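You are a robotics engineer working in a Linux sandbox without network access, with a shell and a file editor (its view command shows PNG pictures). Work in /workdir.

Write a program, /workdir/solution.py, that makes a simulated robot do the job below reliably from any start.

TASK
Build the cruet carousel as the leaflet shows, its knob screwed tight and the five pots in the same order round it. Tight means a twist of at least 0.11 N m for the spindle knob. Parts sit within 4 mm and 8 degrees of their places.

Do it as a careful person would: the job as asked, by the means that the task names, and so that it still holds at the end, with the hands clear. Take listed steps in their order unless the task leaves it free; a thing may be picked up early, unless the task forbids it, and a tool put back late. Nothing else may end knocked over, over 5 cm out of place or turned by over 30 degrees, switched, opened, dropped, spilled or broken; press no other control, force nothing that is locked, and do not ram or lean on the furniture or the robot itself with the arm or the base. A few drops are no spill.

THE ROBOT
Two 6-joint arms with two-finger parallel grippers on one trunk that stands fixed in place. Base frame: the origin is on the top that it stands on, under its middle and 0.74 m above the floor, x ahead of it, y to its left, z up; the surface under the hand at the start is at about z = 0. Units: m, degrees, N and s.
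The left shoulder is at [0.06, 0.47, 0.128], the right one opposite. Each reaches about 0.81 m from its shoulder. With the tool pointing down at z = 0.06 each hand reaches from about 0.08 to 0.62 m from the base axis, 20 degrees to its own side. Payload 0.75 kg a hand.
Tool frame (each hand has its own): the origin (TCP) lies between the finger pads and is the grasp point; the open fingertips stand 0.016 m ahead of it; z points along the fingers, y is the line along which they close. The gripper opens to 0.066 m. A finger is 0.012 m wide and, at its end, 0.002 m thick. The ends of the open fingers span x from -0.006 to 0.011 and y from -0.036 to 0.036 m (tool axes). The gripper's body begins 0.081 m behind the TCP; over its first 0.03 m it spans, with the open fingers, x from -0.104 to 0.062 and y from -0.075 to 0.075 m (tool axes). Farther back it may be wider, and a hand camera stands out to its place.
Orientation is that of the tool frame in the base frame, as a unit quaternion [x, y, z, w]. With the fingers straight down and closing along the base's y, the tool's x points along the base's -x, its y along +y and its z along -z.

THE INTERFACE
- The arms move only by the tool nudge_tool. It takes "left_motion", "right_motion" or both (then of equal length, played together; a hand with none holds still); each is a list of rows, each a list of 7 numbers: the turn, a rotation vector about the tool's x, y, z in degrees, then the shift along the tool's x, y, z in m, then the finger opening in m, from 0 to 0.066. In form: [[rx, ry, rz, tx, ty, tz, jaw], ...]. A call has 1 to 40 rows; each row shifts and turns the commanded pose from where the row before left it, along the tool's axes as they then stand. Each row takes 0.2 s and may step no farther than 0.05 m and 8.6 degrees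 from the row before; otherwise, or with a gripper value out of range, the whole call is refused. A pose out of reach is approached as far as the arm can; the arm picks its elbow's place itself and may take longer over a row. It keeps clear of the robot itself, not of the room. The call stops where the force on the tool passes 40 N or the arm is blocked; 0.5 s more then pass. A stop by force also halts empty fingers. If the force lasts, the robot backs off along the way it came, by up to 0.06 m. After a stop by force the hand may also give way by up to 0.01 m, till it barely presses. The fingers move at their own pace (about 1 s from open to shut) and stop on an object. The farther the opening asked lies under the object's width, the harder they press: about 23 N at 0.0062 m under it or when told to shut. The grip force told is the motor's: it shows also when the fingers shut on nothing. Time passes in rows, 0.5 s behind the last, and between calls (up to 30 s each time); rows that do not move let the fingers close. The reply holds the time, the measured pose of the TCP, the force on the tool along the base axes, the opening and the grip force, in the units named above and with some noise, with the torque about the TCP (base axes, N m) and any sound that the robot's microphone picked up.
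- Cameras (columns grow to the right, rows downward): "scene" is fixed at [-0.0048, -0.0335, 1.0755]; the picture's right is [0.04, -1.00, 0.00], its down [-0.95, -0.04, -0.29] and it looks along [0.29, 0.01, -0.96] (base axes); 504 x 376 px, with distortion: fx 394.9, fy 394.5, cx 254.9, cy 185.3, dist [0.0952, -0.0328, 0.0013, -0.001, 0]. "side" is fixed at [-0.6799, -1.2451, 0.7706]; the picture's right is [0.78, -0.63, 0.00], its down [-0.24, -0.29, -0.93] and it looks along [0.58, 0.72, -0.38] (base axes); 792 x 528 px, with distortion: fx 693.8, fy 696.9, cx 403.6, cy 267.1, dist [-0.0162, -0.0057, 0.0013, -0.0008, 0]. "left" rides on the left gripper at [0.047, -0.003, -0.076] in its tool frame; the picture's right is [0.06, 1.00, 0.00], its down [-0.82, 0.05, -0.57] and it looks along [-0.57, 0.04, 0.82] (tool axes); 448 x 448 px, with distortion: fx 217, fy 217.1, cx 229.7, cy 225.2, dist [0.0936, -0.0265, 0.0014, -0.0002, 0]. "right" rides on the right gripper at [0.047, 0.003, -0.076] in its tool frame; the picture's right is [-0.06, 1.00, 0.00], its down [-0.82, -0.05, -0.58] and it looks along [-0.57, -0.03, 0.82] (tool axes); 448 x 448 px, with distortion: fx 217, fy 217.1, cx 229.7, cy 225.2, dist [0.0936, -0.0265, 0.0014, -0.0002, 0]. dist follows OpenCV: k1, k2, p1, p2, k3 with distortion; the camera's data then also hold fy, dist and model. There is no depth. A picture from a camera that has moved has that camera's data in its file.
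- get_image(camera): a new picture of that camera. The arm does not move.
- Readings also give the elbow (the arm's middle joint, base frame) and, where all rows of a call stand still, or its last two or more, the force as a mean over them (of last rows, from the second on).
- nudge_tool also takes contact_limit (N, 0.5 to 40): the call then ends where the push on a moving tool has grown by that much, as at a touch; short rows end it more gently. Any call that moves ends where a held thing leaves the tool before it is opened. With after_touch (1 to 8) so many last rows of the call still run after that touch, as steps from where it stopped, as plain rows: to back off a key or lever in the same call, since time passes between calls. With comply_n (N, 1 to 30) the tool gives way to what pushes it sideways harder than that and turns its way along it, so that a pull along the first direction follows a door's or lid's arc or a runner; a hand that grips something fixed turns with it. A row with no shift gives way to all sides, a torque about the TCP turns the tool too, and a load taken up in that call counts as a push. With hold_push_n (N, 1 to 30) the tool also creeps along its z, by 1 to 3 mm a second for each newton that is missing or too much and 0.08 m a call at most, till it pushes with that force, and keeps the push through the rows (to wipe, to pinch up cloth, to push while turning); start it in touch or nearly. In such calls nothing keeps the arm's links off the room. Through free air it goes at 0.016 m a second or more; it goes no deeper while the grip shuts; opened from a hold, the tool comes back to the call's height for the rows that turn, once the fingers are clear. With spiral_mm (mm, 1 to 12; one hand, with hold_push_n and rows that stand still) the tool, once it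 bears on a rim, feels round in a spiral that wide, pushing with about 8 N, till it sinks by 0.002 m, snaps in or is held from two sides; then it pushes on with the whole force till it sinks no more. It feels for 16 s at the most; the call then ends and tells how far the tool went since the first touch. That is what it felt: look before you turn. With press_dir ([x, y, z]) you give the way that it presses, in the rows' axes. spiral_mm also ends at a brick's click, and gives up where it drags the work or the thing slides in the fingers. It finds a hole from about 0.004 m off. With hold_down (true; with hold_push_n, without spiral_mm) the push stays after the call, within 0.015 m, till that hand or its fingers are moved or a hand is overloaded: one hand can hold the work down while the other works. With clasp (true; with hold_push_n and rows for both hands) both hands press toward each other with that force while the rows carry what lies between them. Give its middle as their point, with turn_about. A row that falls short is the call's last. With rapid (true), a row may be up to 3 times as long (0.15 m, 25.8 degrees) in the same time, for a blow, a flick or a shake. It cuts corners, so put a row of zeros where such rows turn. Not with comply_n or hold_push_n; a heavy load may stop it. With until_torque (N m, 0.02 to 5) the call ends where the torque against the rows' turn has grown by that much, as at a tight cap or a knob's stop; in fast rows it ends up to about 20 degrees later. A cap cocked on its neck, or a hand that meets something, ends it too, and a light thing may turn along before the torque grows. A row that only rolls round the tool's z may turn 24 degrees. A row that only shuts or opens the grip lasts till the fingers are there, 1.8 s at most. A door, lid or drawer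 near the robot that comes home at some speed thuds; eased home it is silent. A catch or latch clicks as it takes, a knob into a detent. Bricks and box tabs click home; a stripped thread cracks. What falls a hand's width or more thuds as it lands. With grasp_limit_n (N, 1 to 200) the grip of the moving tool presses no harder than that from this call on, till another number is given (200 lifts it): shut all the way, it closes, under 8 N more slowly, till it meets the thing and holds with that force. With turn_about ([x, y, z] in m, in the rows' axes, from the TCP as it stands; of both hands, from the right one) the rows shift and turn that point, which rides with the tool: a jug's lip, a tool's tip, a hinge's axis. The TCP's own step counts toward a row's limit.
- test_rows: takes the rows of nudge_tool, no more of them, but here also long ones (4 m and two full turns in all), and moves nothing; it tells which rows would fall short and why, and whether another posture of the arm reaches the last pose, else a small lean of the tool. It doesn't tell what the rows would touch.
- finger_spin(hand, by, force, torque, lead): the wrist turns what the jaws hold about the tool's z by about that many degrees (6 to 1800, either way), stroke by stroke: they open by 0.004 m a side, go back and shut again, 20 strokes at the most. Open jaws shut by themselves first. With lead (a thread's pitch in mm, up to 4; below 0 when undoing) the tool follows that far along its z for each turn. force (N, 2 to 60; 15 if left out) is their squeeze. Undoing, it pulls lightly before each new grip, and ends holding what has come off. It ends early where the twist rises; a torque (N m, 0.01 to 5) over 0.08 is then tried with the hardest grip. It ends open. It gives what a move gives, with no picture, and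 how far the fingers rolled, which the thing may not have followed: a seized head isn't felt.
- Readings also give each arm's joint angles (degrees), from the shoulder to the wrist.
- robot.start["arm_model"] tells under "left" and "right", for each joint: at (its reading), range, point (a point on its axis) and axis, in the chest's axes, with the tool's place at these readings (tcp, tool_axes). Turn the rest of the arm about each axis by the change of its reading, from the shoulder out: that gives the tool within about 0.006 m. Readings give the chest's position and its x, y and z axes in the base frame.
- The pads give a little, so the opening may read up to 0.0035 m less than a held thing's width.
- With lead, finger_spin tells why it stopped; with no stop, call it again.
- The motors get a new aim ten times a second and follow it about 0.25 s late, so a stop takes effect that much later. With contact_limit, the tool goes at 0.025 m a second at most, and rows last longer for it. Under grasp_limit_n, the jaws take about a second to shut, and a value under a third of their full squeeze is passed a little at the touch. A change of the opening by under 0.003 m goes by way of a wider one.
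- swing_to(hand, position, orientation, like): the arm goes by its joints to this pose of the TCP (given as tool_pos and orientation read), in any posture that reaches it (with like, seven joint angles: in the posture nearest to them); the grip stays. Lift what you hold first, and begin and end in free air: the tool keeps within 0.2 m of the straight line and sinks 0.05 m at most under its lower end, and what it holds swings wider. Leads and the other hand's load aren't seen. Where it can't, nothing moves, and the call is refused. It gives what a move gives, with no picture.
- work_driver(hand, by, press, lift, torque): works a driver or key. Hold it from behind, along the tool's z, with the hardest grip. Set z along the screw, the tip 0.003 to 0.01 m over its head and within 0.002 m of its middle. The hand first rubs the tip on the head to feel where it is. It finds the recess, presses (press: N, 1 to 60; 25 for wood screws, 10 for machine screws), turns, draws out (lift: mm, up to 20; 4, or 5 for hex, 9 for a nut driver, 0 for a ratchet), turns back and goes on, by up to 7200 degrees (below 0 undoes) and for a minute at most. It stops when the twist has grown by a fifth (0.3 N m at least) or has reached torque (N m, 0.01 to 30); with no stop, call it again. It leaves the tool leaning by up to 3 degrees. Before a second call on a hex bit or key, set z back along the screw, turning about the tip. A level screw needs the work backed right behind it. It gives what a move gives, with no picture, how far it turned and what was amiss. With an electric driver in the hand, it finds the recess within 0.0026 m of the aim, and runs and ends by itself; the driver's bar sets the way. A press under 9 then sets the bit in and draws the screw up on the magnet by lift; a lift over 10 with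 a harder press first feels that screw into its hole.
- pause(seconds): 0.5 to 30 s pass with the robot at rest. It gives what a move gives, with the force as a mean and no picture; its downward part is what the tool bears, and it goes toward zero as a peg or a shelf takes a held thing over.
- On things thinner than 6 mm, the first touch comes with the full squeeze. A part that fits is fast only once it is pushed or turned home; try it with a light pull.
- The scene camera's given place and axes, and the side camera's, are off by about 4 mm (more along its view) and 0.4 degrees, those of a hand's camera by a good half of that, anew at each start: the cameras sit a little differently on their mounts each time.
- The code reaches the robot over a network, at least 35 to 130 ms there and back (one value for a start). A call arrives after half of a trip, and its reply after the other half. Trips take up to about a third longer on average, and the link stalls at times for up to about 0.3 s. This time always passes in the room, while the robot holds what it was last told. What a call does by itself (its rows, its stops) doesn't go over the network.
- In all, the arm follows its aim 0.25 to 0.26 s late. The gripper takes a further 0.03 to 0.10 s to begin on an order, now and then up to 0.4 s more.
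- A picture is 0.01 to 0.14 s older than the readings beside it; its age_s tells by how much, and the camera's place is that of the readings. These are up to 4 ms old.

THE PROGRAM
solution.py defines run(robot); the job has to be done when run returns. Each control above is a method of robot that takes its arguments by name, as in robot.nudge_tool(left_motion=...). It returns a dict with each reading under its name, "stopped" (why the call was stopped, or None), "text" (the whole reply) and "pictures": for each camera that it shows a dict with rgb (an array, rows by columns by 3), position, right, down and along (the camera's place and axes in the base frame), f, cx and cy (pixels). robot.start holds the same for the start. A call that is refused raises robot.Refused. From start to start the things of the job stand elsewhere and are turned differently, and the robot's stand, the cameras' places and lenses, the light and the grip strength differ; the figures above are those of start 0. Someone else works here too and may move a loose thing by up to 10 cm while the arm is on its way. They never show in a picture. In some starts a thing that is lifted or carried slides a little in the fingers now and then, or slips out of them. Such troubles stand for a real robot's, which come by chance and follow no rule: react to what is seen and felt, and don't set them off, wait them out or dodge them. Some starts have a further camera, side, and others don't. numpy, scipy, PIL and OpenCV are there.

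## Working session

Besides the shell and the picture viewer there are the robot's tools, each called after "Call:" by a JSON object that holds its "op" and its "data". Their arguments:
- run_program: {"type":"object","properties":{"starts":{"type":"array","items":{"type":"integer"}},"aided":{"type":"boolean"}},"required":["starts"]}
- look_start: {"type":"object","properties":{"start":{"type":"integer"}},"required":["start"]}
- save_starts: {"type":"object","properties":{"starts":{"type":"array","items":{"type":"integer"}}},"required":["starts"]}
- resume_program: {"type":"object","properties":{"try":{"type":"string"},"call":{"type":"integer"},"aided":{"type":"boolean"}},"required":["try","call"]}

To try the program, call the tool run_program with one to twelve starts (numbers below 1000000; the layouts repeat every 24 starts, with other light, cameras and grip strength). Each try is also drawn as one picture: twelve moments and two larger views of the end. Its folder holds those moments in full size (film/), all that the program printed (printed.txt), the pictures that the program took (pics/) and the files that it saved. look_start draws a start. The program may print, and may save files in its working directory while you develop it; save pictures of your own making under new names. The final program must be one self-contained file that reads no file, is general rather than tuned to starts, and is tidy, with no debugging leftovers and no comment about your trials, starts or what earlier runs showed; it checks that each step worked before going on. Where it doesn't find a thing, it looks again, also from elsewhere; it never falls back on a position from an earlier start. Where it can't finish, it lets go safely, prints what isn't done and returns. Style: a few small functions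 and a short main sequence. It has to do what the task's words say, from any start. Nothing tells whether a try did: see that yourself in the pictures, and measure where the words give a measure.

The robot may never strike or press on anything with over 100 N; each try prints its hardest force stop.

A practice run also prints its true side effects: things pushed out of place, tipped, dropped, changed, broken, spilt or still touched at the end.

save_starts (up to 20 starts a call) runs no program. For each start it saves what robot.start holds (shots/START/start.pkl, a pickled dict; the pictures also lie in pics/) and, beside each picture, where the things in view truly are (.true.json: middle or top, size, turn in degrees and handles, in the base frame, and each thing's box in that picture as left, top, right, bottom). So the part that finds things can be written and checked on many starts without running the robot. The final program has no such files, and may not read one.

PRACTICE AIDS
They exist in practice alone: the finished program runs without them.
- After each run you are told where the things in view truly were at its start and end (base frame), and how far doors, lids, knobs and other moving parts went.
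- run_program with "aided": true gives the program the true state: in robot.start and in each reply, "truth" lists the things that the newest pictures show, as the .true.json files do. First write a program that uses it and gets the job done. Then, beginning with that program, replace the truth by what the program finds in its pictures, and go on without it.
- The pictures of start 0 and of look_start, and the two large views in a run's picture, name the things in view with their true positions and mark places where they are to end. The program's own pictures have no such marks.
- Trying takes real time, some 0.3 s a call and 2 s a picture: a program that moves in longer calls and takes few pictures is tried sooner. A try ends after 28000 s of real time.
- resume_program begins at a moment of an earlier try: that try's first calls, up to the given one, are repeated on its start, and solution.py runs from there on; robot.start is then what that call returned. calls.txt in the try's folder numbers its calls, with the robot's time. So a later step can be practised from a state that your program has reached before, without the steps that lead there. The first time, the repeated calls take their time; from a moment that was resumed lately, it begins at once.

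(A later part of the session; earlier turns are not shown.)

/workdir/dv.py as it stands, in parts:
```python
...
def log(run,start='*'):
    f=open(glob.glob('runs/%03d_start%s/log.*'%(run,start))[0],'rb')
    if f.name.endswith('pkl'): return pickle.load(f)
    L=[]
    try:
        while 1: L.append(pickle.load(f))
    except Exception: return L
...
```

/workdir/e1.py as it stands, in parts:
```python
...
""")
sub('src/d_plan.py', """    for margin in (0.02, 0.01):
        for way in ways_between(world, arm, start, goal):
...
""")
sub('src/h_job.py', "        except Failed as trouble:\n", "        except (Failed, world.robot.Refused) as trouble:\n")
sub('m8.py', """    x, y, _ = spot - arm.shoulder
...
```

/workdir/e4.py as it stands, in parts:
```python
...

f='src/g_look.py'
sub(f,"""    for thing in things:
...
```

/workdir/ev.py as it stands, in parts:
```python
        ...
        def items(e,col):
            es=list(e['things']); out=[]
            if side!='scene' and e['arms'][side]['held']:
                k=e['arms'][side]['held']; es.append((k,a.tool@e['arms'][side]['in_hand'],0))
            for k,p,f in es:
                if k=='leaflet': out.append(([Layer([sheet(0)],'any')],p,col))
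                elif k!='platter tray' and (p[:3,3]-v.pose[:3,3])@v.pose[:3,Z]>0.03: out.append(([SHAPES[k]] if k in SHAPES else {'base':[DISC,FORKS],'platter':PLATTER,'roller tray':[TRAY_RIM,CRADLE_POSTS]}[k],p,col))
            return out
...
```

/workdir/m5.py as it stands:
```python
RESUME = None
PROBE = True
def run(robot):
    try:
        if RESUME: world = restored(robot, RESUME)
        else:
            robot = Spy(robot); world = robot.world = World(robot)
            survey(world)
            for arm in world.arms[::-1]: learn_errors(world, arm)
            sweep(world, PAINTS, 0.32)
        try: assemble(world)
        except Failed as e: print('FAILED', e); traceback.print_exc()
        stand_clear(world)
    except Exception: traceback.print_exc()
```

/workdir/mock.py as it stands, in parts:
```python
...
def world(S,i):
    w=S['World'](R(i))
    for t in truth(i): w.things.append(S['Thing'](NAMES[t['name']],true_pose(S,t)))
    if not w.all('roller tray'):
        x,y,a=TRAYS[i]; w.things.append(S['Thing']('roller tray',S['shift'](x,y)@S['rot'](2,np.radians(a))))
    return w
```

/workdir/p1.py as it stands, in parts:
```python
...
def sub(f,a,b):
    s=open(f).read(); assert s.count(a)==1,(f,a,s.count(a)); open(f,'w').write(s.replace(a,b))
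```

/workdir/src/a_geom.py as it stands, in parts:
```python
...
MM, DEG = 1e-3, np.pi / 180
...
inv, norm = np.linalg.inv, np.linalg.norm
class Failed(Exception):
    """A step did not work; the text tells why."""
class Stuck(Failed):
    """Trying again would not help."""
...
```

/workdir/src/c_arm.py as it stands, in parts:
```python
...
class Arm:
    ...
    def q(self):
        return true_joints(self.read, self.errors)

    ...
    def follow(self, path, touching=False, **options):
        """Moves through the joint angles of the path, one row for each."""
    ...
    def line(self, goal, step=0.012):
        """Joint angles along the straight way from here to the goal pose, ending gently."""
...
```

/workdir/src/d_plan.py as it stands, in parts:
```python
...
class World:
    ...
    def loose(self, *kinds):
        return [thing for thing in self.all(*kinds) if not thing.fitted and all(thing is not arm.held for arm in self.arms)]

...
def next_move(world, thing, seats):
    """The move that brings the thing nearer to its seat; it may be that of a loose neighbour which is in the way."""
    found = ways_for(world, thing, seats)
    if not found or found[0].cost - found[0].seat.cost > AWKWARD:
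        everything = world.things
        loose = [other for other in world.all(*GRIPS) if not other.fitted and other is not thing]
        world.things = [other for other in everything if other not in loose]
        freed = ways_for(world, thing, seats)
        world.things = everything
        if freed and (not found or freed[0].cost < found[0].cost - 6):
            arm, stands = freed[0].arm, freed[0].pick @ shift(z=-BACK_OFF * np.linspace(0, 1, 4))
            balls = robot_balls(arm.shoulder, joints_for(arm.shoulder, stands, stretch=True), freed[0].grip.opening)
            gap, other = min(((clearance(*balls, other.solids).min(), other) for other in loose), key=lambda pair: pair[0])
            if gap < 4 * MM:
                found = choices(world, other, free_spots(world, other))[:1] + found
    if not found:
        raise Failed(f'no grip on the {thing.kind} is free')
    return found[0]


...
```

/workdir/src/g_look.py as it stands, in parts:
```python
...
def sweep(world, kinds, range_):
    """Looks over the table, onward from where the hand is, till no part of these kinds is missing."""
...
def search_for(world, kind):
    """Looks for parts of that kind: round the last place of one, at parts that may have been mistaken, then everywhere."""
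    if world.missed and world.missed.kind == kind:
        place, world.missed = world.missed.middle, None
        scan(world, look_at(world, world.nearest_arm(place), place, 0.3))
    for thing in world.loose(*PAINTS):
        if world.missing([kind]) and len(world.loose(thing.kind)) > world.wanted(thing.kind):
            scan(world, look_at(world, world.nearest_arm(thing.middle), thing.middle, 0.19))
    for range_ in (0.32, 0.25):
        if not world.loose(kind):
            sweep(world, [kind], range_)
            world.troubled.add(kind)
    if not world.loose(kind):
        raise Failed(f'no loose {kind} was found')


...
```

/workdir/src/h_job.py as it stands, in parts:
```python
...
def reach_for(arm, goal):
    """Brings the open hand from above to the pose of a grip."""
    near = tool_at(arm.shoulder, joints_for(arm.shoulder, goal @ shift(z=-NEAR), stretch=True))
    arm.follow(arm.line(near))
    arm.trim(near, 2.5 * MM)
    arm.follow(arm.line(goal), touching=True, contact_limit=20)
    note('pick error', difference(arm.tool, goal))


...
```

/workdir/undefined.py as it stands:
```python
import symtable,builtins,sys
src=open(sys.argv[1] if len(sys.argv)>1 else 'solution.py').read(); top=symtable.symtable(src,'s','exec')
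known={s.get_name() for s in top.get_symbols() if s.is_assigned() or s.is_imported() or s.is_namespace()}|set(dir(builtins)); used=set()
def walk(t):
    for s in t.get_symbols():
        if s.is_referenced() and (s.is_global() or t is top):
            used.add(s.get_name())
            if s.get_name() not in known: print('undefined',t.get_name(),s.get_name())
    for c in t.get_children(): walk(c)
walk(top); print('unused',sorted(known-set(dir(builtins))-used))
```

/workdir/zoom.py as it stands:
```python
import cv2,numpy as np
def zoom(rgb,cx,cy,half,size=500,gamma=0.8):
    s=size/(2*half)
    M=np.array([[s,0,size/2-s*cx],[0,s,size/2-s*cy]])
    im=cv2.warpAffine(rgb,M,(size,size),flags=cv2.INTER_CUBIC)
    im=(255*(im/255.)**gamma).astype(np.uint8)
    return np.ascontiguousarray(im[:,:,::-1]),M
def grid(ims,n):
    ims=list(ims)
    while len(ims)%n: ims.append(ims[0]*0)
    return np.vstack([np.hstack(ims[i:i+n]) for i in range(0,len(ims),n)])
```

```bash
cd /workdir; ls runs; for d in runs/02[0-7]_*; do echo "== $d $(tail -1 $d/notes.txt | cut -c1-40)"; grep TROUBLE $d/notes.txt | cut -c1-110 | head -8; done
```

```text
003_start7
004_start0
005_start0
006_start0
007_start0
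008_start0
009_start0
010_start0
011_start0
012_start0
013_start0
014_start0
015_start0
016_start0
017_start15
017_start22
017_start27
017_start38
019_start24
019_start25
020_start119
020_start24
020_start26
021_start26
021_start28
021_start29
021_start30
022_start28
023_start26
024_start26
025_start32
025_start33
025_start34
025_start35
025_start36
025_start39
025_start41
025_start43
025_start46
025_start49
025_start51
025_start62
026_start35
027_start72
027_start74
027_start88
027_start89
028_start98
029_start108
== runs/020_start119 #241 TROUBLE no grip on the roller is fr
#115 TROUBLE the roller is not where it was
#117 TROUBLE the roller is not where it was
#133 TROUBLE the roller does not sit in its place
#141 TROUBLE the roller is not where it was
#176 TROUBLE the roller does not sit in its place
#178 TROUBLE the roller is not where it was
#187 TROUBLE the roller does not go to its place as it is held
#241 TROUBLE no grip on the roller is free
== runs/020_start24 #337 TROUBLE no free way for the left ar
#66 TROUBLE the base is not where it was
#85 TROUBLE the roller is not where it was
#258 TROUBLE the vinegar does not sit in its place
#293 TROUBLE the platter is not where it was
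#337 TROUBLE no free way for the left arm
== runs/020_start26 #117 TROUBLE the roller does not go to i
#99 TROUBLE no free way for the left arm
#117 TROUBLE the roller does not go to its place as it is held
== runs/021_start26 #5708 TROUBLE no loose knob was found
#82 TROUBLE the roller is not where it was
#151 TROUBLE the roller is not where it was
#427 TROUBLE the knob does not get tight
#429 TROUBLE the knob is not where it was
#613 TROUBLE no loose knob was found
#802 TROUBLE no loose knob was found
#998 TROUBLE no loose knob was found
#1206 TROUBLE no loose knob was found
== runs/021_start28 #372 seated lid 0.7677 [-1.29  0.95 -0.0
#58 TROUBLE the roller is not where it was
== runs/021_start29 #494 seated lid 0.7921 [-0.32  1.81  1.2
#92 TROUBLE the left arm was stopped: stopped in row 4 (left hand): the force on the tool passed its limit at 
#215 TROUBLE the roller does not sit in its place
#258 TROUBLE the roller does not sit in its place
#378 TROUBLE the soy is not where it was
== runs/021_start30 #367 seated lid 0.749 [-1.66  0.85 -0.03
#295 TROUBLE the pepper does not sit in its place
== runs/022_start28 
== runs/023_start26 #219 pick error [-0.09  0.24 -0.18][-0.6
== runs/024_start26 #273 TROUBLE the left arm has no view of
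#273 TROUBLE the left arm has no view of the place
#273 TROUBLE the left arm has no view of the place
#273 TROUBLE the left arm has no view of the place
#273 TROUBLE the left arm has no view of the place
#273 TROUBLE the left arm has no view of the place
#273 TROUBLE the left arm has no view of the place
#273 TROUBLE the left arm has no view of the place
#273 TROUBLE the left arm has no view of the place
== runs/025_start32 #382 seated vinegar 0.675 [0.16 0.03 4.7
#357 TROUBLE the right arm was stopped: out of reach
#376 TROUBLE the platter is not where it was
== runs/025_start33 #1000 sweep left [0.61 0.41 0.  ] 100 []
#124 TROUBLE the roller is not where it was
#156 TROUBLE the roller is not where it was
#179 TROUBLE the roller does not sit in its place
#289 TROUBLE the platter is not where it was
#373 TROUBLE the left arm was stopped: stopped in row 6 (left hand): the force on the tool passed its limit at
#377 TROUBLE the pepper is not where it was
#581 TROUBLE no loose pepper was found
#770 TROUBLE no loose pepper was found
== runs/025_start34 #407 seated pepper 0.7623 [0.11 0.51 1.4
#328 TROUBLE the left arm was stopped: stopped in row 11 (left hand): the held thing left the tool; the comman
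#332 TROUBLE the pepper is not where it was
== runs/025_start35 #453 seated salt 0.5986 [-0.11 -0.09 -5.
#80 TROUBLE no grip on the roller is free
#162 TROUBLE the left arm was stopped: out of reach
#165 TROUBLE the roller is not where it was
#188 TROUBLE the left arm was stopped: out of reach
#194 TROUBLE the left arm was stopped: out of reach
== runs/025_start36 #438 seated pepper 0.6936 [ 0.05  0.51 -
#75 TROUBLE the roller is not where it was
#320 TROUBLE no free way for the left arm
== runs/025_start39 #682 seated soy 0.8387 [-0.26 -0.09  2.5
#81 TROUBLE the roller is not where it was
#151 TROUBLE the roller is not where it was
#153 TROUBLE the roller is not where it was
#220 TROUBLE no grip on the roller is free
#222 TROUBLE the roller is not where it was
#249 TROUBLE the roller is not where it was
#260 TROUBLE the roller is not where it was
#294 TROUBLE the roller is not where it was
== runs/025_start41 #234 TROUBLE no grip on the knob is free
#174 TROUBLE no grip on the knob is free
#176 TROUBLE no grip on the knob is free
#178 TROUBLE no grip on the knob is free
#180 TROUBLE no grip on the knob is free
#182 TROUBLE no grip on the knob is free
#184 TROUBLE no grip on the knob is free
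#186 TROUBLE no grip on the knob is free
#188 TROUBLE no grip on the knob is free
== runs/025_start43 #354 TROUBLE the roller is not where it 
#94 TROUBLE the roller does not go down into its place
#107 TROUBLE the roller is not where it was
#174 TROUBLE the roller is not where it was
#196 TROUBLE the roller is not where it was
#202 TROUBLE the roller is not where it was
#208 TROUBLE the roller is not where it was
#214 TROUBLE the roller is not where it was
#220 TROUBLE the roller is not where it was
== runs/025_start46 #941 TROUBLE the roller is not where it 
#89 TROUBLE the right arm was stopped: out of reach
#110 TROUBLE the roller is not where it was
#162 TROUBLE the roller is not where it was
#171 TROUBLE the right arm was stopped: out of reach
#174 TROUBLE the roller is not where it was
#259 TROUBLE the roller is not where it was
#269 TROUBLE the roller is not where it was
#319 TROUBLE the roller is not where it was
== runs/025_start49 #424 seated vinegar 0.6268 [-0.19 -0.04 
#377 TROUBLE the chilli does not sit in its place
== runs/025_start51 #1000 sweep right [ 0.34 -0.25  0.  ] 13
#56 TROUBLE the roller is not where it was
#80 TROUBLE the roller is not where it was
#116 TROUBLE the roller is not where it was
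#153 TROUBLE the roller is not where it was
#159 TROUBLE the left arm was stopped: out of reach
#162 TROUBLE the roller is not where it was
#170 TROUBLE the left arm was stopped: out of reach
#179 TROUBLE the left arm was stopped: out of reach
== runs/025_start62 #542 seated pepper 0.7136 [ 0.47  0.52 -
#353 TROUBLE the soy is not where it was
#373 TROUBLE the soy is not where it was
#456 TROUBLE the lid is not where it was
#459 TROUBLE the lid is not where it was
#480 TROUBLE the lid is not where it was
== runs/026_start35 #411 TROUBLE the left arm has no view of
#411 TROUBLE the left arm has no view of the place
#411 TROUBLE the left arm has no view of the place
#411 TROUBLE the left arm has no view of the place
#411 TROUBLE the left arm has no view of the place
#411 TROUBLE the left arm has no view of the place
#411 TROUBLE the left arm has no view of the place
#411 TROUBLE the left arm has no view of the place
#411 TROUBLE the left arm has no view of the place
== runs/027_start72 #367 seated vinegar 0.8079 [ 0.35 -0.45 
#62 TROUBLE the roller has been moved
#79 TROUBLE the soy is not where it was
#115 TROUBLE the roller is not where it was
#132 TROUBLE no grip on the roller is free
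== runs/027_start74 #415 seated vinegar 0.7505 [ 0.18 -0.31 
#322 TROUBLE the left arm was stopped: stopped in row 12 (left hand): the held thing left the tool; the comman
#326 TROUBLE the soy is not where it was
== runs/027_start88 #308 TROUBLE no free way for the left ar
#186 TROUBLE the left arm was stopped: out of reach
#195 TROUBLE the left arm was stopped: out of reach
#204 TROUBLE the left arm was stopped: out of reach
#213 TROUBLE the left arm was stopped: out of reach
#222 TROUBLE the left arm was stopped: out of reach
#271 TROUBLE the grip on the knob did not take
#273 TROUBLE the knob is not where it was
#296 TROUBLE the left arm was stopped: stopped in row 2 (left hand): the force on the tool changed by as much 
== runs/027_start89 #1001 sweep left [0.03 0.33 0.  ] 5 [] m
#166 TROUBLE the right arm was stopped: stopped in row 9 (right hand): the held thing left the tool; the comma
#170 TROUBLE the knob is not where it was
#364 TROUBLE no loose knob was found
#560 TROUBLE no loose knob was found
#752 TROUBLE no loose knob was found
#938 TROUBLE no loose knob was foundtail: cannot open 'runs/022_start28/notes.txt' for reading: No such file or directory
grep: runs/022_start28/notes.txt: No such file or directory
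```

```bash
cd /workdir; cat dv.py | head -40; cat wa.py; python - <<'E'
import pickle
def load(p):
    out=[]
    with open(p,'rb') as f:
        while True:
            try: out.append(pickle.load(f))
            except EOFError: return out
L=load('runs/029_start108/log.seq')
for e in L:
    if e['n'] in (166,167,276,277,278,279,284,285,286):
        r=e['r']; print(e['n'], e['name'], {k:v for k,v in e['kw'].items() if 'motion' not in k}, r['left_ft_force'], r['left_tool_pos'], r['left_joint angles'], r['stopped'])
        if e['n'] in (279,167): print(r['text'][:900]); print(e['kw'])
E
```

```text
import mock,pickle,numpy as np,cv2,glob,sys,time
from zoom import zoom,grid
S=mock.load(); globals().update(S)
np.set_printoptions(precision=2,suppress=True,linewidth=220)
def log(run,start='*'):
    f=open(glob.glob('runs/%03d_start%s/log.*'%(run,start))[0],'rb')
    if f.name.endswith('pkl'): return pickle.load(f)
    L=[]
    try:
        while 1: L.append(pickle.load(f))
    except Exception: return L
class FakeArm:
    def __init__(s,e,errors=None):
        s.side=e['kw']['camera']; a=e['arms'][s.side]; s.read=a['read']; s.errors=a['errors'] if errors is None else errors; s.width=a['width']; s.in_hand=a['in_hand']; s.kind=s.held=a['held']
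        s.errors=np.r_[s.errors,0,0,0][:17]; s.shoulder=SHOULDER[s.side]+s.errors[14:]
        s.robot=s; s.e=e; s.q=true_joints(s.read,s.errors); s.tool=tool_at(s.shoulder,s.q)
    def get_image(s,camera): return s.e['r']
def view_of(e,errors=None): a=FakeArm(e,errors); return look(a),a
def tr(e,kind=None):
    t=e['r'].get('truth') or []; t=t['things'] if isinstance(t,dict) else t
    return [(mock.NAMES[x['name']],mock.true_pose(S,x)) for x in t if x['name'] in mock.NAMES and kind in (None,mock.NAMES[x['name']])]
def draw(view,items,c=(224,150),half=224,size=500,mask=True):
    rgb=view.picture['rgb'].copy()
    im,M=zoom(rgb,c[0],c[1],half,size)
    if mask:
        for k in cv2.findContours(1-view.free,cv2.RETR_LIST,cv2.CHAIN_APPROX_NONE)[0]: cv2.polylines(im,[np.round(k[:,0]@M[:,:2].T+M[:,2]).astype(np.int32)],True,(120,120,0),1)
    for layers,pose,col in items:
        for l in layers:
            for u in outline(view,l,pose)[1]@M[:,:2].T+M[:,2]:
                if 0<=u[0]<size-1 and 0<=u[1]<size-1: im[int(u[1]+.5),int(u[0]+.5)]=col
    return im
from dv import *
import mock
S['note']=lambda *a:None
def world_at(run,st,n):
    L=log(run,st); e=[e for e in L if e['n']==n][0]
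    ck=sorted(glob.glob('runs/%03d_start%s/ckpt_*.pkl'%(run,st)),key=lambda f:abs(int(f.split('ckpt_')[1].split('_')[0])-n))[0]
    c=pickle.load(open(ck,'rb'))
    w=World.__new__(World); w.robot=None; w.chance=np.random.default_rng(0); w.corner=c['corner']; w.arms=[]; w.troubled=set(c.get('troubled',())); w.missed=None
    w.things=[Thing(k,p,Seat(None,p) if f else None) for k,p,f in e['things']]
    for side,state in zip(SHOULDER,c['arms']):
        a=Arm.__new__(Arm); a.robot,a.side=None,side; vars(a).update(state); s=e['arms'][side]
        a.read,a.errors,a.width,a.in_hand,a.aim=s['read'],s['errors'],s['width'],s['in_hand'],s['aim']; a.held=None
        if s['held']: a.held=min(w.all(s['held']),key=lambda t:norm(t.pose[:3,3]-a.tool[:3,3])); a.jaw=0
        w.arms.append(a)
    return w
def nearest(w,arm,q,opening=None):
    c,r=robot_balls(arm.shoulder,q[None],arm.width if opening is None else opening,arm.load)
    out=[]
    names=['table','far','left']+['stand%d'%i for i in range(len(w.stand))]+[t.kind for t in w.things if all(t is not a.held for a in w.arms) for s in t.solids]
    for nm,s in zip(names,w.solids()):
        d=distance(s,c[0])-r; out.append((round(d.min()/MM,1),nm,int(d.argmin())))
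    return sorted(out)[:3],round((c[0,:,Z]-r).min()/MM)
166 nudge_tool {} [1.1, -2.3, 2.8] [0.2251, 0.0129, 0.039] [65.7, 50.4, 0.0, 50.2, 11.2, 103.2, 20.7] None
167 nudge_tool {'contact_limit': 20} [-7.7, 15.3, -1.8] [0.2204, 0.0175, 0.0261] [65.9, 49.8, 0.0, 53.9, 11.3, 100.4, 20.5] stopped in row 2 (left hand): the force on the tool changed by as much as was asked; the commanded pose now lies on the row's line, as far along as the tool got
t: 1166.5
left_tool_pos: [0.2204, 0.0175, 0.0261]
left_orientation: [0.372, 0.899, 0.07, -0.218]
left_ft_force: [-7.7, 15.3, -1.8]
left_torque: [-0.26, -0.13, 0.07]
left_grip_width: 0.0658
left_grasp_force: 0.2
left_joint angles: [65.9, 49.8, 0.0, 53.9, 11.3, 100.4, 20.5]
left_elbow: [0.1702, 0.2258, 0.2754]
right_tool_pos: [0.3138, -0.4781, 0.4227]
right_orientation: [-0.015, 0.983, -0.026, 0.18]
right_ft_force: [-0.6, 0.0, -3.9]
right_torque: [-0.03, -0.2, 0.0]
right_grip_width: 0.0657
right_grasp_force: 0.1
right_joint angles: [0.3, -21.8, 0.0, 74.8, -2.8, 106.3, -2.8]
right_elbow: [0.0053, -0.4708, 0.4305]
left joints allow a turn about the tool's z of: [190.0, -150.0]
chest position: [-0.0001, -0.0001, 0.128]
chest axes: [[1.0, 0.0, 0.0], [0.0, 1.0, 0.0], [0.0, 0.0, 1.0]]
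stopped in row 2 (left hand): the force on the tool changed by as much as was asked; the commanded pose now lies
{'left_motion': [[0.6407264125253874, -2.050579340383538, 0.8791448855476911, 0.005700398671837262, -0.0034545435598880847, -0.006085925521606611, 0.066], [0.0664467232941974, -0.056755912139620085, -0.10346903815469767, 0.0004041045448174019, 0.00046900684887990485, 0.008122189624969883, 0.066], [0.03366169109995133, -0.03168138670159963, -0.05469662537962617, 0.00022412729457442493, 0.0002716839875390453, 0.004441478998635243, 0.066]], 'contact_limit': 20}
276 nudge_tool {} [17.8, -2.5, 3.9] [0.6052, 0.3823, 0.1078] [7.7, 42.2, 0.0, 48.4, 3.9, 87.5, 47.3] NoneTraceback (most recent call last):
  File "<stdin>", line 11, in <module>
KeyError: 'left_ft_force'
```

```bash
cd /workdir; python - <<'E'
import pickle,glob,numpy as np
def load(p):
    out=[]
    with open(p,'rb') as f:
        while True:
            try: out.append(pickle.load(f))
            except EOFError: return out
L=load('runs/029_start108/log.seq')
for e in L:
    if e['n'] in (276,278,279,283,285,286) and e['name']!='get_image':
        r=e['r']; print(e['n'], e['name'], {k:v for k,v in e['kw'].items() if 'motion' not in k}, r['left_ft_force'], r['left_tool_pos'], r['left_joint angles'], r['stopped'])
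for p in sorted(glob.glob('runs/027*/log.seq'))+sorted(glob.glob('runs/025_start3[2-6]/log.seq')):
    L=load(p); prev=None; ch=[]
    for e in L:
        if e['name']!='nudge_tool': continue
        side='left' if 'left_motion' in e['kw'] else 'right'
        f=np.array(e['r'][side+'_ft_force'])
        if 'contact_limit' in e['kw']:
            ch.append((e['n'],int(np.linalg.norm(f-prev)),'STOP' if e['r']['stopped'] else ''))
        prev=f
    print(p,ch)
E
```

```text
276 nudge_tool {} [17.8, -2.5, 3.9] [0.6052, 0.3823, 0.1078] [7.7, 42.2, 0.0, 48.4, 3.9, 87.5, 47.3] None
278 nudge_tool {} [4.9, -0.8, 4.5] [0.605, 0.3801, 0.0704] [7.8, 43.8, 0.0, 52.6, 4.2, 82.7, 43.9] None
279 nudge_tool {'contact_limit': 20} [8.6, -1.2, 1.6] [0.6032, 0.3811, 0.0388] [7.9, 45.7, 0.0, 55.3, 4.0, 79.2, 43.6] stopped in row 4 (left hand): the force on the tool changed by as much as was asked; the commanded pose now lies on the row's line, as far along as the tool got
283 nudge_tool {} [-20.4, 3.6, -4.1] [0.6049, 0.3823, 0.0985] [7.7, 43.5, 0.0, 47.8, 4.0, 88.1, 57.6] None
285 nudge_tool {} [4.5, -0.4, 4.7] [0.6063, 0.379, 0.0716] [7.9, 44.5, 0.0, 51.2, 4.3, 83.7, 62.2] None
286 nudge_tool {'contact_limit': 20} [4.9, -1.0, 4.5] [0.6067, 0.3817, 0.0476] [7.7, 45.3, 0.0, 54.3, 4.3, 79.7, 62.1] None
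runs/027_start72/log.seq [(49, 10, ''), (68, 10, ''), (85, 0, ''), (103, 1, ''), (123, 0, ''), (140, 2, ''), (159, 1, ''), (177, 0, ''), (190, 14, ''), (264, 0, ''), (282, 1, ''), (301, 0, ''), (317, 1, ''), (334, 1, ''), (350, 1, '')]
runs/027_start74/log.seq [(56, 0, ''), (75, 4, ''), (93, 1, ''), (109, 1, ''), (125, 1, ''), (140, 18, ''), (158, 6, ''), (172, 11, ''), (189, 1, ''), (206, 0, ''), (219, 15, ''), (304, 1, ''), (320, 0, ''), (332, 1, ''), (347, 3, ''), (364, 1, ''), (380, 0, ''), (398, 1, '')]
runs/027_start88/log.seq [(98, 2, ''), (114, 0, ''), (131, 3, ''), (150, 1, ''), (168, 0, ''), (186, 1, ''), (195, 1, ''), (204, 2, ''), (213, 1, ''), (222, 1, ''), (231, 1, ''), (251, 0, ''), (268, 1, ''), (279, 0, ''), (296, 21, 'STOP'), (302, 22, 'STOP'), (308, 8, 'STOP')]
runs/027_start89/log.seq [(49, 1, ''), (65, 1, ''), (81, 4, ''), (97, 6, ''), (112, 2, ''), (127, 3, ''), (147, 2, ''), (164, 2, '')]
runs/025_start32/log.seq [(59, 1, ''), (76, 1, ''), (92, 2, ''), (109, 0, ''), (127, 1, ''), (145, 0, ''), (161, 1, ''), (181, 0, ''), (199, 2, ''), (216, 13, ''), (271, 0, ''), (288, 2, ''), (306, 1, ''), (321, 2, ''), (337, 0, ''), (357, 7, ''), (366, 0, '')]
runs/025_start33/log.seq [(47, 1, ''), (63, 1, ''), (80, 0, ''), (95, 0, ''), (111, 1, ''), (162, 1, ''), (186, 0, ''), (207, 1, ''), (226, 0, ''), (242, 1, ''), (297, 14, ''), (332, 0, ''), (347, 0, ''), (364, 1, '')]
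runs/025_start34/log.seq [(77, 3, ''), (95, 1, ''), (110, 1, ''), (124, 1, ''), (143, 1, ''), (158, 7, ''), (178, 2, ''), (197, 0, ''), (215, 2, ''), (229, 7, ''), (290, 1, ''), (311, 11, ''), (326, 1, ''), (338, 1, ''), (355, 0, ''), (372, 0, ''), (389, 1, '')]
runs/025_start35/log.seq [(86, 1, ''), (102, 7, ''), (117, 2, ''), (135, 1, ''), (150, 1, ''), (173, 2, ''), (203, 8, ''), (219, 1, ''), (237, 1, ''), (255, 2, ''), (268, 16, ''), (353, 2, ''), (374, 2, ''), (390, 1, ''), (406, 0, ''), (423, 2, ''), (439, 2, '')]
runs/025_start36/log.seq [(81, 2, ''), (96, 0, ''), (114, 2, ''), (131, 19, ''), (153, 0, ''), (169, 2, ''), (184, 1, ''), (204, 5, ''), (224, 2, ''), (238, 1, ''), (255, 18, ''), (317, 1, ''), (338, 3, ''), (355, 10, ''), (372, 2, ''), (389, 1, ''), (406, 1, ''), (424, 0, '')]
```

```bash
cd /workdir; for d in runs/027* runs/025_start3[2-6]; do echo "$d $(tail -1 $d/calls.txt | cut -c1-60) $(grep checkpoint $d/notes.txt | tail -1)"; done; cat p1.py
python - <<'E'
from p1 import sub
sub('src/h_job.py', """    arm.follow(arm.line(goal), touching=True, contact_limit=20)
""", """    limit = np.interp(arm.q[2] / DEG, (55, 75), (36, 20))       # friction shows the more, the straighter the elbow
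    arm.follow(arm.line(goal), touching=True, contact_limit=float(limit))
""")
sub('src/g_look.py', """    for range_ in (0.32, 0.25):
        if not world.loose(kind):
            sweep(world, [kind], range_)
            world.troubled.add(kind)
    if not world.loose(kind):
        raise Failed(f'no loose {kind} was found')
""", """    for range_ in (0.32, 0.25, 0.29):
        if not world.loose(kind):
            sweep(world, [kind], range_)
            world.troubled.add(kind)
    if not world.loose(kind):
        raise Stuck(f'no loose {kind} was found')
""")
sub('src/d_plan.py', """    if not found:
        raise Failed(f'no grip on the {thing.kind} is free')
""", """    if not found:
        raise (Failed if thing.troubles < 4 else Stuck)(f'no grip on the {thing.kind} is free')
""")
E
sed -i 's/^PROBE = True/PROBE = False/' m5.py; sh build.sh m5.py; python undefined.py
```

```text
runs/027_start72 368 830.5 s nudge_tool #362 checkpoint 362_end cpu 212
runs/027_start74 416 1017.8 s nudge_tool #410 checkpoint 410_end cpu 383
runs/027_start88 308 641.1 s nudge_tool #308 checkpoint 308_knob cpu 255
runs/027_start89 1001 1989.1 s get_image #938 checkpoint 938_knob cpu 714
runs/025_start32 383 874.5 s nudge_tool #376 checkpoint 376_end cpu 261
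runs/025_start33 1001 1755.8 s nudge_tool #970 checkpoint 970_pepper cpu 442
runs/025_start34 408 951.7 s nudge_tool #402 checkpoint 402_end cpu 409
runs/025_start35 454 1149.3 s nudge_tool #450 checkpoint 450_end cpu 428
runs/025_start36 439 1006.5 s nudge_tool #433 checkpoint 433_end cpu 309
import re
def sub(f,a,b):
    s=open(f).read(); assert s.count(a)==1,(f,a,s.count(a)); open(f,'w').write(s.replace(a,b))
unused ['LOG', '_', 'fork', 'run', 'true_pose']
```

Call:
{"op": "run_program", "data": {"starts": [124,125,126,127,133,136,137,138,140,141]}}

```text
start 124: the program ran to its end; ended at 860 s after 379 calls; force stops 0; side effects: none; picture: runs/030_start124/film.png
truly, at the start (base frame, m): cruet stand base middle [0.367, 0.069, 0.051], turned -86.0 degrees; roller middle [0.32, 0.443, 0.017], turned -61.0 degrees; roller middle [0.216, 0.04, 0.012], turned 98.0 degrees; roller middle [0.099, 0.189, 0.012], turned -126.0 degrees; roller middle [0.333, 0.378, 0.017], turned 26.0 degrees; roller middle [0.192, 0.1, 0.012], turned 151.0 degrees; roller middle [0.361, 0.281, 0.017], turned 11.0 degrees; cruet platter middle [0.361, -0.225, 0.028], turned -90.0 degrees; soy cruet middle [0.405, 0.36, 0.048], turned -92.0 degrees; vinegar cruet middle [0.247, 0.325, 0.048], turned -11.0 degrees; salt shaker middle [0.581, 0.326, 0.032], turned 84.0 degrees; pepper shaker middle [0.314, 0.534, 0.032], turned 10.0 degrees; chilli pot middle [0.115, 0.015, 0.023], turned 109.0 degrees; chilli pot lid middle [0.045, -0.208, 0.014], turned 32.0 degrees; spindle knob middle [0.196, 0.168, 0.014], turned 86.0 degrees; roller tray middle [0.321, 0.345, 0.013], turned -90.0 degrees
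truly, at the end (base frame, m): cruet stand base middle [0.362, 0.072, 0.051], turned -89.0 degrees; roller middle [0.364, -0.002, 0.032], turned -89.0 degrees; roller middle [0.299, 0.035, 0.032], turned -149.0 degrees; roller middle [0.426, 0.11, 0.032], turned -150.0 degrees; roller middle [0.427, 0.036, 0.032], turned 151.0 degrees; roller middle [0.361, 0.146, 0.032], turned 91.0 degrees; cruet platter middle [0.362, 0.073, 0.067], turned -84.0 degrees; soy cruet middle [0.391, 0.005, 0.093], turned -157.0 degrees; vinegar cruet middle [0.437, 0.08, 0.093], turned -17.0 degrees; salt shaker middle [0.307, 0.023, 0.082], turned -139.0 degrees; pepper shaker middle [0.298, 0.11, 0.082], turned 157.0 degrees; chilli pot middle [0.378, 0.145, 0.073], turned -132.0 degrees; chilli pot lid middle [0.377, 0.144, 0.103], turned -176.0 degrees; spindle knob middle [0.362, 0.072, 0.105], turned 111.0 degrees; roller tray middle [0.321, 0.345, 0.013], turned -90.0 degrees

start 125: the program ran to its end; ended at 1065 s after 458 calls; force stops 0; side effects: none; picture: runs/030_start125/film.png
truly, at the start (base frame, m): cruet stand base middle [0.318, -0.013, 0.051], turned -90.0 degrees; roller middle [0.597, 0.234, 0.012], turned 73.0 degrees; roller middle [0.252, 0.198, 0.017], turned 144.0 degrees; roller middle [0.128, 0.074, 0.012], turned -113.0 degrees; roller middle [0.432, 0.119, 0.012], turned -173.0 degrees; roller middle [0.475, 0.457, 0.012], turned -32.0 degrees; roller middle [0.181, -0.044, 0.012], turned 106.0 degrees; cruet platter middle [0.361, -0.275, 0.028], turned -90.0 degrees; soy cruet middle [0.243, 0.334, 0.048], turned -42.0 degrees; vinegar cruet middle [0.422, 0.23, 0.048], turned 84.0 degrees; salt shaker middle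 [0.305, 0.51, 0.032], turned -7.0 degrees; pepper shaker middle [-0.016, 0.272, 0.032], turned 107.0 degrees; chilli pot middle [0.319, 0.272, 0.028], turned 100.0 degrees; chilli pot lid middle [0.114, -0.127, 0.014], turned 118.0 degrees; spindle knob middle [0.192, -0.317, 0.019], turned -151.0 degrees; roller tray middle [0.321, 0.295, 0.013], turned -90.0 degrees
truly, at the end (base frame, m): cruet stand base middle [0.318, -0.019, 0.051], turned -95.0 degrees; roller middle [0.385, 0.012, 0.032], turned -154.0 degrees; roller middle [0.313, -0.092, 0.032], turned 85.0 degrees; roller middle [0.257, 0.023, 0.032], turned 145.0 degrees; roller middle [0.379, -0.06, 0.032], turned -35.0 degrees; cruet platter middle [0.318, -0.019, 0.067], turned -52.0 degrees; soy cruet middle [0.299, -0.091, 0.093], turned -37.0 degrees; vinegar cruet middle [0.38, -0.06, 0.093], turned 73.0 degrees; salt shaker middle [0.244, -0.022, 0.082], turned 159.0 degrees; pepper shaker middle [0.293, 0.05, 0.082], turned -69.0 degrees; chilli pot middle [0.377, 0.026, 0.073], turned -176.0 degrees; chilli pot lid middle [0.377, 0.025, 0.103], turned -132.0 degrees; spindle knob middle [0.318, -0.019, 0.105], turned 115.0 degrees

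start 126: the program ran to its end; ended at 976 s after 413 calls; force stops 0; side effects: none; picture: runs/030_start126/film.png
truly, at the start (base frame, m): cruet stand base middle [0.288, -0.025, 0.051], turned -87.0 degrees; roller middle [0.343, 0.457, 0.012], turned 38.0 degrees; roller middle [0.101, 0.027, 0.012], turned -71.0 degrees; roller middle [0.455, 0.086, 0.012], turned -131.0 degrees; roller middle [0.413, 0.436, 0.012], turned -176.0 degrees; roller middle [0.177, 0.195, 0.017], turned 112.0 degrees; roller middle [0.028, 0.196, 0.012], turned 43.0 degrees; cruet platter middle [0.361, -0.325, 0.028], turned -90.0 degrees; soy cruet middle [0.661, 0.257, 0.043], turned -174.0 degrees; vinegar cruet middle [0.391, 0.329, 0.048], turned 8.0 degrees; salt shaker middle [0.537, 0.278, 0.032], turned -5.0 degrees; pepper shaker middle [0.249, 0.292, 0.037], turned -136.0 degrees; chilli pot middle [0.428, 0.16, 0.028], turned 118.0 degrees; chilli pot lid middle [0.091, -0.265, 0.014], turned 26.0 degrees; spindle knob middle [0.203, -0.366, 0.019], turned -17.0 degrees; roller tray middle [0.321, 0.245, 0.013], turned -90.0 degrees
truly, at the end (base frame, m): cruet stand base middle [0.287, -0.024, 0.051], turned -87.0 degrees; roller middle [0.222, 0.01, 0.032], turned 153.0 degrees; roller middle [0.291, -0.098, 0.032], turned 92.0 degrees; roller middle [0.283, 0.05, 0.032], turned 93.0 degrees; roller middle [0.349, 0.016, 0.032], turned -148.0 degrees; roller middle [0.353, -0.058, 0.032], turned 153.0 degrees; roller middle [0.226, -0.064, 0.032], turned 33.0 degrees; cruet platter middle [0.287, -0.024, 0.067], turned -49.0 degrees; soy cruet middle [0.269, -0.095, 0.093], turned -171.0 degrees; vinegar cruet middle [0.351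, -0.062, 0.093], turned -25.0 degrees; salt shaker middle [0.213, -0.031, 0.082], turned -178.0 degrees; pepper shaker middle [0.257, 0.045, 0.082], turned -52.0 degrees; chilli pot middle [0.341, 0.025, 0.073], turned -156.0 degrees; chilli pot lid middle [0.341, 0.024, 0.103], turned -2.0 degrees; spindle knob middle [0.287, -0.024, 0.105], turned 18.0 degrees; platter tray middle [0.321, -0.325, 0.006], turned -90.0 degrees

start 127: the program ran to its end; ended at 816 s after 358 calls; force stops 0; side effects: none; picture: runs/030_start127/film.png
truly, at the start (base frame, m): cruet stand base middle [0.393, 0.051, 0.051], turned -88.0 degrees; roller middle [0.357, 0.328, 0.017], turned -180.0 degrees; roller middle [0.25, -0.001, 0.012], turned 6.0 degrees; roller middle [0.143, 0.088, 0.012], turned 118.0 degrees; roller middle [0.234, 0.52, 0.012], turned 28.0 degrees; roller middle [0.148, 0.266, 0.012], turned 7.0 degrees; roller middle [0.201, 0.118, 0.012], turned -68.0 degrees; cruet platter middle [0.411, -0.225, 0.028], turned -90.0 degrees; soy cruet middle [0.483, 0.413, 0.048], turned -19.0 degrees; vinegar cruet middle [0.56, 0.329, 0.043], turned -19.0 degrees; salt shaker middle [0.522, 0.563, 0.032], turned -40.0 degrees; pepper shaker middle [0.366, 0.403, 0.037], turned 41.0 degrees; chilli pot middle [0.417, 0.253, 0.028], turned 12.0 degrees; chilli pot lid middle [0.079, -0.217, 0.014], turned -153.0 degrees; spindle knob middle [0.179, 0.019, 0.014], turned 4.0 degrees; roller tray middle [0.371, 0.345, 0.013], turned -90.0 degrees
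truly, at the end (base frame, m): cruet stand base middle [0.395, 0.052, 0.051], turned -88.0 degrees; roller middle [0.461, 0.017, 0.032], turned -28.0 degrees; roller middle [0.398, -0.023, 0.032], turned -88.0 degrees; roller middle [0.457, 0.091, 0.032], turned -148.0 degrees; roller middle [0.33, 0.086, 0.032], turned 153.0 degrees; roller middle [0.392, 0.125, 0.032], turned 92.0 degrees; roller middle [0.333, 0.012, 0.032], turned -148.0 degrees; cruet platter middle [0.395, 0.052, 0.067], turned -61.0 degrees; soy cruet middle [0.364, -0.016, 0.093], turned -101.0 degrees; vinegar cruet middle [0.449, 0.002, 0.093], turned -51.0 degrees; salt shaker middle [0.322, 0.06, 0.082], turned 112.0 degrees; pepper shaker middle [0.381, 0.125, 0.082], turned 141.0 degrees; chilli pot middle [0.46, 0.087, 0.073], turned 79.0 degrees; chilli pot lid middle [0.459, 0.087, 0.103], turned -53.0 degrees; spindle knob middle [0.395, 0.052, 0.105], turned 35.0 degrees; roller tray middle [0.371, 0.345, 0.013], turned -90.0 degrees

start 133: the program ran to its end; ended at 1059 s after 447 calls; force stops 0; side effects: none; picture: runs/030_start133/film.png
truly, at the start (base frame, m): cruet stand base middle [0.35, 0.015, 0.051], turned -103.0 degrees; roller middle [0.345, 0.508, 0.012], turned 47.0 degrees; roller middle [0.087, 0.039, 0.012], turned 78.0 degrees; roller middle [0.24, 0.38, 0.017], turned -171.0 degrees; roller middle [0.46, 0.469, 0.012], turned -68.0 degrees; roller middle [0.391, 0.188, 0.017], turned 44.0 degrees; roller middle [0.122, 0.211, 0.012], turned -76.0 degrees; cruet platter middle [0.334, -0.301, 0.028], turned 106.0 degrees; soy cruet middle [0.555, 0.449, 0.043], turned -141.0 degrees; vinegar cruet middle [0.329, 0.204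, 0.048], turned 101.0 degrees; salt shaker middle [0.079, 0.12, 0.032], turned -21.0 degrees; pepper shaker middle [0.311, 0.37, 0.037], turned 145.0 degrees; chilli pot middle [0.362, 0.289, 0.028], turned 142.0 degrees; chilli pot lid middle [0.097, -0.135, 0.014], turned 13.0 degrees; spindle knob middle [0.119, -0.052, 0.014], turned 163.0 degrees; platter tray middle [0.321, -0.275, 0.006], turned -90.0 degrees
truly, at the end (base frame, m): cruet stand base middle [0.353, 0.014, 0.051], turned -104.0 degrees; roller middle [0.406, -0.037, 0.032], turned -44.0 degrees; roller middle [0.281, -0.006, 0.032], turned 16.0 degrees; roller middle [0.335, -0.058, 0.032], turned -104.0 degrees; roller middle [0.371, 0.085, 0.032], turned 76.0 degrees; roller middle [0.424, 0.034, 0.032], turned 16.0 degrees; cruet platter middle [0.353, 0.014, 0.067], turned 107.0 degrees; soy cruet middle [0.351, -0.058, 0.093], turned 146.0 degrees; vinegar cruet middle [0.422, -0.009, 0.093], turned 115.0 degrees; salt shaker middle [0.283, -0.007, 0.082], turned -111.0 degrees; pepper shaker middle [0.31, 0.075, 0.082], turned -48.0 degrees; chilli pot middle [0.398, 0.072, 0.073], turned -133.0 degrees; chilli pot lid middle [0.398, 0.072, 0.103], turned 130.0 degrees; spindle knob middle [0.353, 0.014, 0.105], turned -160.0 degrees

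start 136: the program ran to its end; ended at 885 s after 386 calls; force stops 0; side effects: none; picture: runs/030_start136/film.png
truly, at the start (base frame, m): cruet stand base middle [0.356, 0.004, 0.051], turned 6.0 degrees; roller middle [0.191, 0.487, 0.012], turned 26.0 degrees; roller middle [0.005, 0.334, 0.012], turned -110.0 degrees; roller middle [0.083, 0.208, 0.012], turned 14.0 degrees; roller middle [0.547, 0.303, 0.012], turned 168.0 degrees; roller middle [0.098, 0.081, 0.012], turned -143.0 degrees; roller middle [0.324, 0.205, 0.017], turned -82.0 degrees; cruet platter middle [0.361, -0.275, 0.028], turned -90.0 degrees; soy cruet middle [0.436, 0.379, 0.048], turned -90.0 degrees; vinegar cruet middle [0.398, 0.29, 0.048], turned -164.0 degrees; salt shaker middle [0.509, 0.441, 0.032], turned -110.0 degrees; pepper shaker middle [0.326, 0.283, 0.037], turned 179.0 degrees; chilli pot middle [0.129, -0.033, 0.023], turned -72.0 degrees; chilli pot lid middle [0.072, -0.172, 0.014], turned 141.0 degrees; spindle knob middle [-0.013, -0.244, 0.014], turned -85.0 degrees; roller tray middle [0.321, 0.295, 0.013], turned -90.0 degrees
truly, at the end (base frame, m): cruet stand base middle [0.303, 0.048, 0.051], turned 4.0 degrees; roller middle [0.261, 0.11, 0.032], turned 124.0 degrees; roller middle [0.335, 0.115, 0.032], turned 63.0 degrees; roller middle [0.27, -0.018, 0.032], turned 64.0 degrees; roller middle [0.229, 0.043, 0.032], turned 5.0 degrees; roller middle [0.376, 0.053, 0.032], turned -176.0 degrees; roller middle [0.344, -0.012, 0.032], turned -56.0 degrees; cruet platter middle [0.303, 0.049, 0.067], turned -46.0 degrees; soy cruet middle [0.29, -0.025, 0.093], turned 162.0 degrees; vinegar cruet middle [0.367, 0.014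, 0.093], turned -159.0 degrees; salt shaker middle [0.229, 0.039, 0.082], turned 63.0 degrees; pepper shaker middle [0.269, 0.116, 0.082], turned -64.0 degrees; chilli pot middle [0.355, 0.1, 0.073], turned 65.0 degrees; chilli pot lid middle [0.354, 0.1, 0.103], turned -84.0 degrees; spindle knob middle [0.303, 0.048, 0.105], turned -125.0 degrees

start 137: the program ran to its end; ended at 1005 s after 441 calls; force stops 0; side effects: none; picture: runs/030_start137/film.png
truly, at the start (base frame, m): cruet stand base middle [0.337, -0.015, 0.051], turned -90.0 degrees; roller middle [0.385, 0.347, 0.017], turned -16.0 degrees; roller middle [0.484, 0.041, 0.012], turned 67.0 degrees; roller middle [0.168, 0.064, 0.012], turned -66.0 degrees; roller middle [0.248, 0.187, 0.017], turned -83.0 degrees; roller middle [0.365, 0.18, 0.017], turned 59.0 degrees; roller middle [0.344, 0.244, 0.017], turned -117.0 degrees; cruet platter middle [0.38, -0.282, 0.028], turned -71.0 degrees; soy cruet middle [0.239, 0.478, 0.043], turned -22.0 degrees; vinegar cruet middle [0.485, 0.379, 0.048], turned 121.0 degrees; salt shaker middle [0.605, 0.271, 0.032], turned 13.0 degrees; pepper shaker middle [0.64, 0.43, 0.032], turned -49.0 degrees; chilli pot middle [0.406, 0.286, 0.028], turned 13.0 degrees; chilli pot lid middle [0.121, -0.128, 0.014], turned 85.0 degrees; spindle knob middle [0.503, -0.045, 0.014], turned -75.0 degrees; platter tray middle [0.371, -0.275, 0.006], turned -90.0 degrees
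truly, at the end (base frame, m): cruet stand base middle [0.335, -0.016, 0.051], turned -97.0 degrees; roller middle [0.344, 0.058, 0.032], turned -97.0 degrees; roller middle [0.327, -0.088, 0.032], turned 83.0 degrees; roller middle [0.395, -0.06, 0.032], turned 143.0 degrees; roller middle [0.403, 0.013, 0.032], turned 24.0 degrees; roller middle [0.268, -0.044, 0.032], turned 23.0 degrees; roller middle [0.276, 0.029, 0.032], turned 143.0 degrees; cruet platter middle [0.335, -0.016, 0.067], turned -52.0 degrees; soy cruet middle [0.315, -0.088, 0.093], turned -8.0 degrees; vinegar cruet middle [0.396, -0.057, 0.093], turned 69.0 degrees; salt shaker middle [0.262, -0.019, 0.082], turned -119.0 degrees; pepper shaker middle [0.311, 0.054, 0.082], turned 35.0 degrees; chilli pot middle [0.394, 0.028, 0.073], turned 100.0 degrees; chilli pot lid middle [0.393, 0.028, 0.103], turned 176.0 degrees; spindle knob middle [0.335, -0.016, 0.105], turned -90.0 degrees

start 138: the program ran to its end; ended at 843 s after 362 calls; force stops 0; side effects: none; picture: runs/030_start138/film.png
truly, at the start (base frame, m): cruet stand base middle [0.23, 0.024, 0.051], turned -8.0 degrees; roller middle [0.612, 0.267, 0.012], turned -91.0 degrees; roller middle [0.056, 0.242, 0.012], turned 43.0 degrees; roller middle [0.468, 0.386, 0.017], turned 179.0 degrees; roller middle [0.311, 0.373, 0.017], turned 159.0 degrees; roller middle [0.362, 0.314, 0.017], turned 119.0 degrees; roller middle [0.245, 0.331, 0.017], turned 9.0 degrees; cruet platter middle [0.34, -0.269, 0.028], turned -90.0 degrees; soy cruet middle [0.348, 0.214, 0.048], turned 174.0 degrees; vinegar cruet middle [0.43, 0.085, 0.043], turned -23.0 degrees; salt shaker middle [0.449, 0.491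, 0.032], turned -105.0 degrees; pepper shaker middle [0.422, 0.19, 0.037], turned 158.0 degrees; chilli pot middle [0.123, 0.203, 0.023], turned -66.0 degrees; chilli pot lid middle [0.161, -0.302, 0.019], turned 37.0 degrees; spindle knob middle [0.377, -0.055, 0.014], turned -140.0 degrees; roller tray middle [0.321, 0.295, 0.013], turned -90.0 degrees
truly, at the end (base frame, m): cruet stand base middle [0.231, 0.022, 0.051], turned -8.0 degrees; roller middle [0.186, -0.036, 0.032], turned 52.0 degrees; roller middle [0.258, -0.046, 0.032], turned 112.0 degrees; roller middle [0.157, 0.032, 0.032], turned -8.0 degrees; roller middle [0.305, 0.012, 0.032], turned 172.0 degrees; roller middle [0.277, 0.08, 0.032], turned 53.0 degrees; cruet platter middle [0.231, 0.021, 0.067], turned -43.0 degrees; soy cruet middle [0.222, -0.051, 0.093], turned 111.0 degrees; vinegar cruet middle [0.299, -0.011, 0.093], turned -16.0 degrees; salt shaker middle [0.159, 0.007, 0.082], turned 71.0 degrees; pepper shaker middle [0.196, 0.085, 0.082], turned -6.0 degrees; chilli pot middle [0.282, 0.074, 0.073], turned 12.0 degrees; chilli pot lid middle [0.282, 0.074, 0.103], turned 94.0 degrees; spindle knob middle [0.231, 0.022, 0.105], turned -130.0 degrees

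start 140: the program ran to its end; ended at 956 s after 394 calls; force stops 0; side effects: none; picture: runs/030_start140/film.png
truly, at the start (base frame, m): cruet stand base middle [0.227, 0.005, 0.051], turned 173.0 degrees; roller middle [0.35, 0.498, 0.012], turned 35.0 degrees; roller middle [0.326, 0.298, 0.017], turned 128.0 degrees; roller middle [0.262, 0.242, 0.017], turned -152.0 degrees; roller middle [0.472, 0.315, 0.017], turned -4.0 degrees; roller middle [0.046, 0.238, 0.012], turned -129.0 degrees; roller middle [0.327, 0.38, 0.017], turned 130.0 degrees; cruet platter middle [0.361, -0.275, 0.028], turned -90.0 degrees; soy cruet middle [0.205, 0.504, 0.043], turned -169.0 degrees; vinegar cruet middle [0.509, 0.409, 0.043], turned 134.0 degrees; salt shaker middle [0.4, 0.306, 0.037], turned -27.0 degrees; pepper shaker middle [0.606, 0.29, 0.032], turned 156.0 degrees; chilli pot middle [0.424, 0.076, 0.023], turned 154.0 degrees; chilli pot lid middle [0.194, -0.368, 0.019], turned 30.0 degrees; spindle knob middle [0.025, -0.209, 0.014], turned -45.0 degrees; roller tray middle [0.321, 0.295, 0.013], turned -90.0 degrees
truly, at the end (base frame, m): cruet stand base middle [0.227, 0.006, 0.051], turned 173.0 degrees; roller middle [0.198, 0.073, 0.032], turned -67.0 degrees; roller middle [0.3, -0.003, 0.032], turned 173.0 degrees; roller middle [0.256, -0.062, 0.032], turned 113.0 degrees; roller middle [0.272, 0.065, 0.032], turned 54.0 degrees; roller middle [0.183, -0.054, 0.032], turned -127.0 degrees; roller middle [0.153, 0.015, 0.032], turned 174.0 degrees; cruet platter middle [0.227, 0.006, 0.067], turned -50.0 degrees; soy cruet middle [0.21, -0.066, 0.093], turned 11.0 degrees; vinegar cruet middle [0.289, -0.033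, 0.093], turned 89.0 degrees; salt shaker middle [0.154, 0.001, 0.082], turned 168.0 degrees; pepper shaker middle [0.2, 0.074, 0.082], turned -14.0 degrees; chilli pot middle [0.285, 0.053, 0.073], turned -118.0 degrees; chilli pot lid middle [0.285, 0.052, 0.103], turned 47.0 degrees; spindle knob middle [0.227, 0.006, 0.105], turned -78.0 degrees

start 141: the program ran to its end; ended at 920 s after 402 calls; force stops 0; side effects: none; picture: runs/030_start141/film.png
truly, at the start (base frame, m): cruet stand base middle [0.282, 0.066, 0.051], turned -1.0 degrees; roller middle [0.383, 0.429, 0.017], turned 33.0 degrees; roller middle [0.472, 0.4, 0.017], turned 126.0 degrees; roller middle [0.455, 0.038, 0.012], turned 13.0 degrees; roller middle [0.316, 0.529, 0.012], turned 125.0 degrees; roller middle [0.515, 0.171, 0.012], turned 0.0 degrees; roller middle [0.503, 0.341, 0.017], turned -128.0 degrees; cruet platter middle [0.411, -0.225, 0.028], turned -90.0 degrees; soy cruet middle [0.391, 0.554, 0.043], turned 82.0 degrees; vinegar cruet middle [0.476, 0.269, 0.048], turned -15.0 degrees; salt shaker middle [0.472, 0.102, 0.032], turned -67.0 degrees; pepper shaker middle [0.058, 0.33, 0.032], turned -175.0 degrees; chilli pot middle [0.361, 0.271, 0.028], turned 32.0 degrees; chilli pot lid middle [0.125, -0.272, 0.014], turned 81.0 degrees; spindle knob middle [0.277, -0.071, 0.014], turned 99.0 degrees; roller tray middle [0.371, 0.345, 0.013], turned -90.0 degrees
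truly, at the end (base frame, m): cruet stand base middle [0.279, 0.069, 0.051], turned -3.0 degrees; roller middle [0.206, 0.072, 0.032], turned 177.0 degrees; roller middle [0.353, 0.065, 0.032], turned 177.0 degrees; roller middle [0.313, 0.003, 0.032], turned 117.0 degrees; roller middle [0.246, 0.134, 0.032], turned -63.0 degrees; roller middle [0.319, 0.13, 0.032], turned -123.0 degrees; roller middle [0.239, 0.006, 0.032], turned 57.0 degrees; cruet platter middle [0.279, 0.069, 0.067], turned -36.0 degrees; soy cruet middle [0.281, -0.006, 0.093], turned -34.0 degrees; vinegar cruet middle [0.351, 0.045, 0.093], turned -12.0 degrees; salt shaker middle [0.21, 0.045, 0.082], turned -164.0 degrees; pepper shaker middle [0.236, 0.128, 0.082], turned 29.0 degrees; chilli pot middle [0.322, 0.128, 0.073], turned 97.0 degrees; chilli pot lid middle [0.321, 0.127, 0.103], turned 154.0 degrees; spindle knob middle [0.279, 0.069, 0.105], turned 115.0 degrees; roller tray middle [0.371, 0.345, 0.013], turned -90.0 degrees
```

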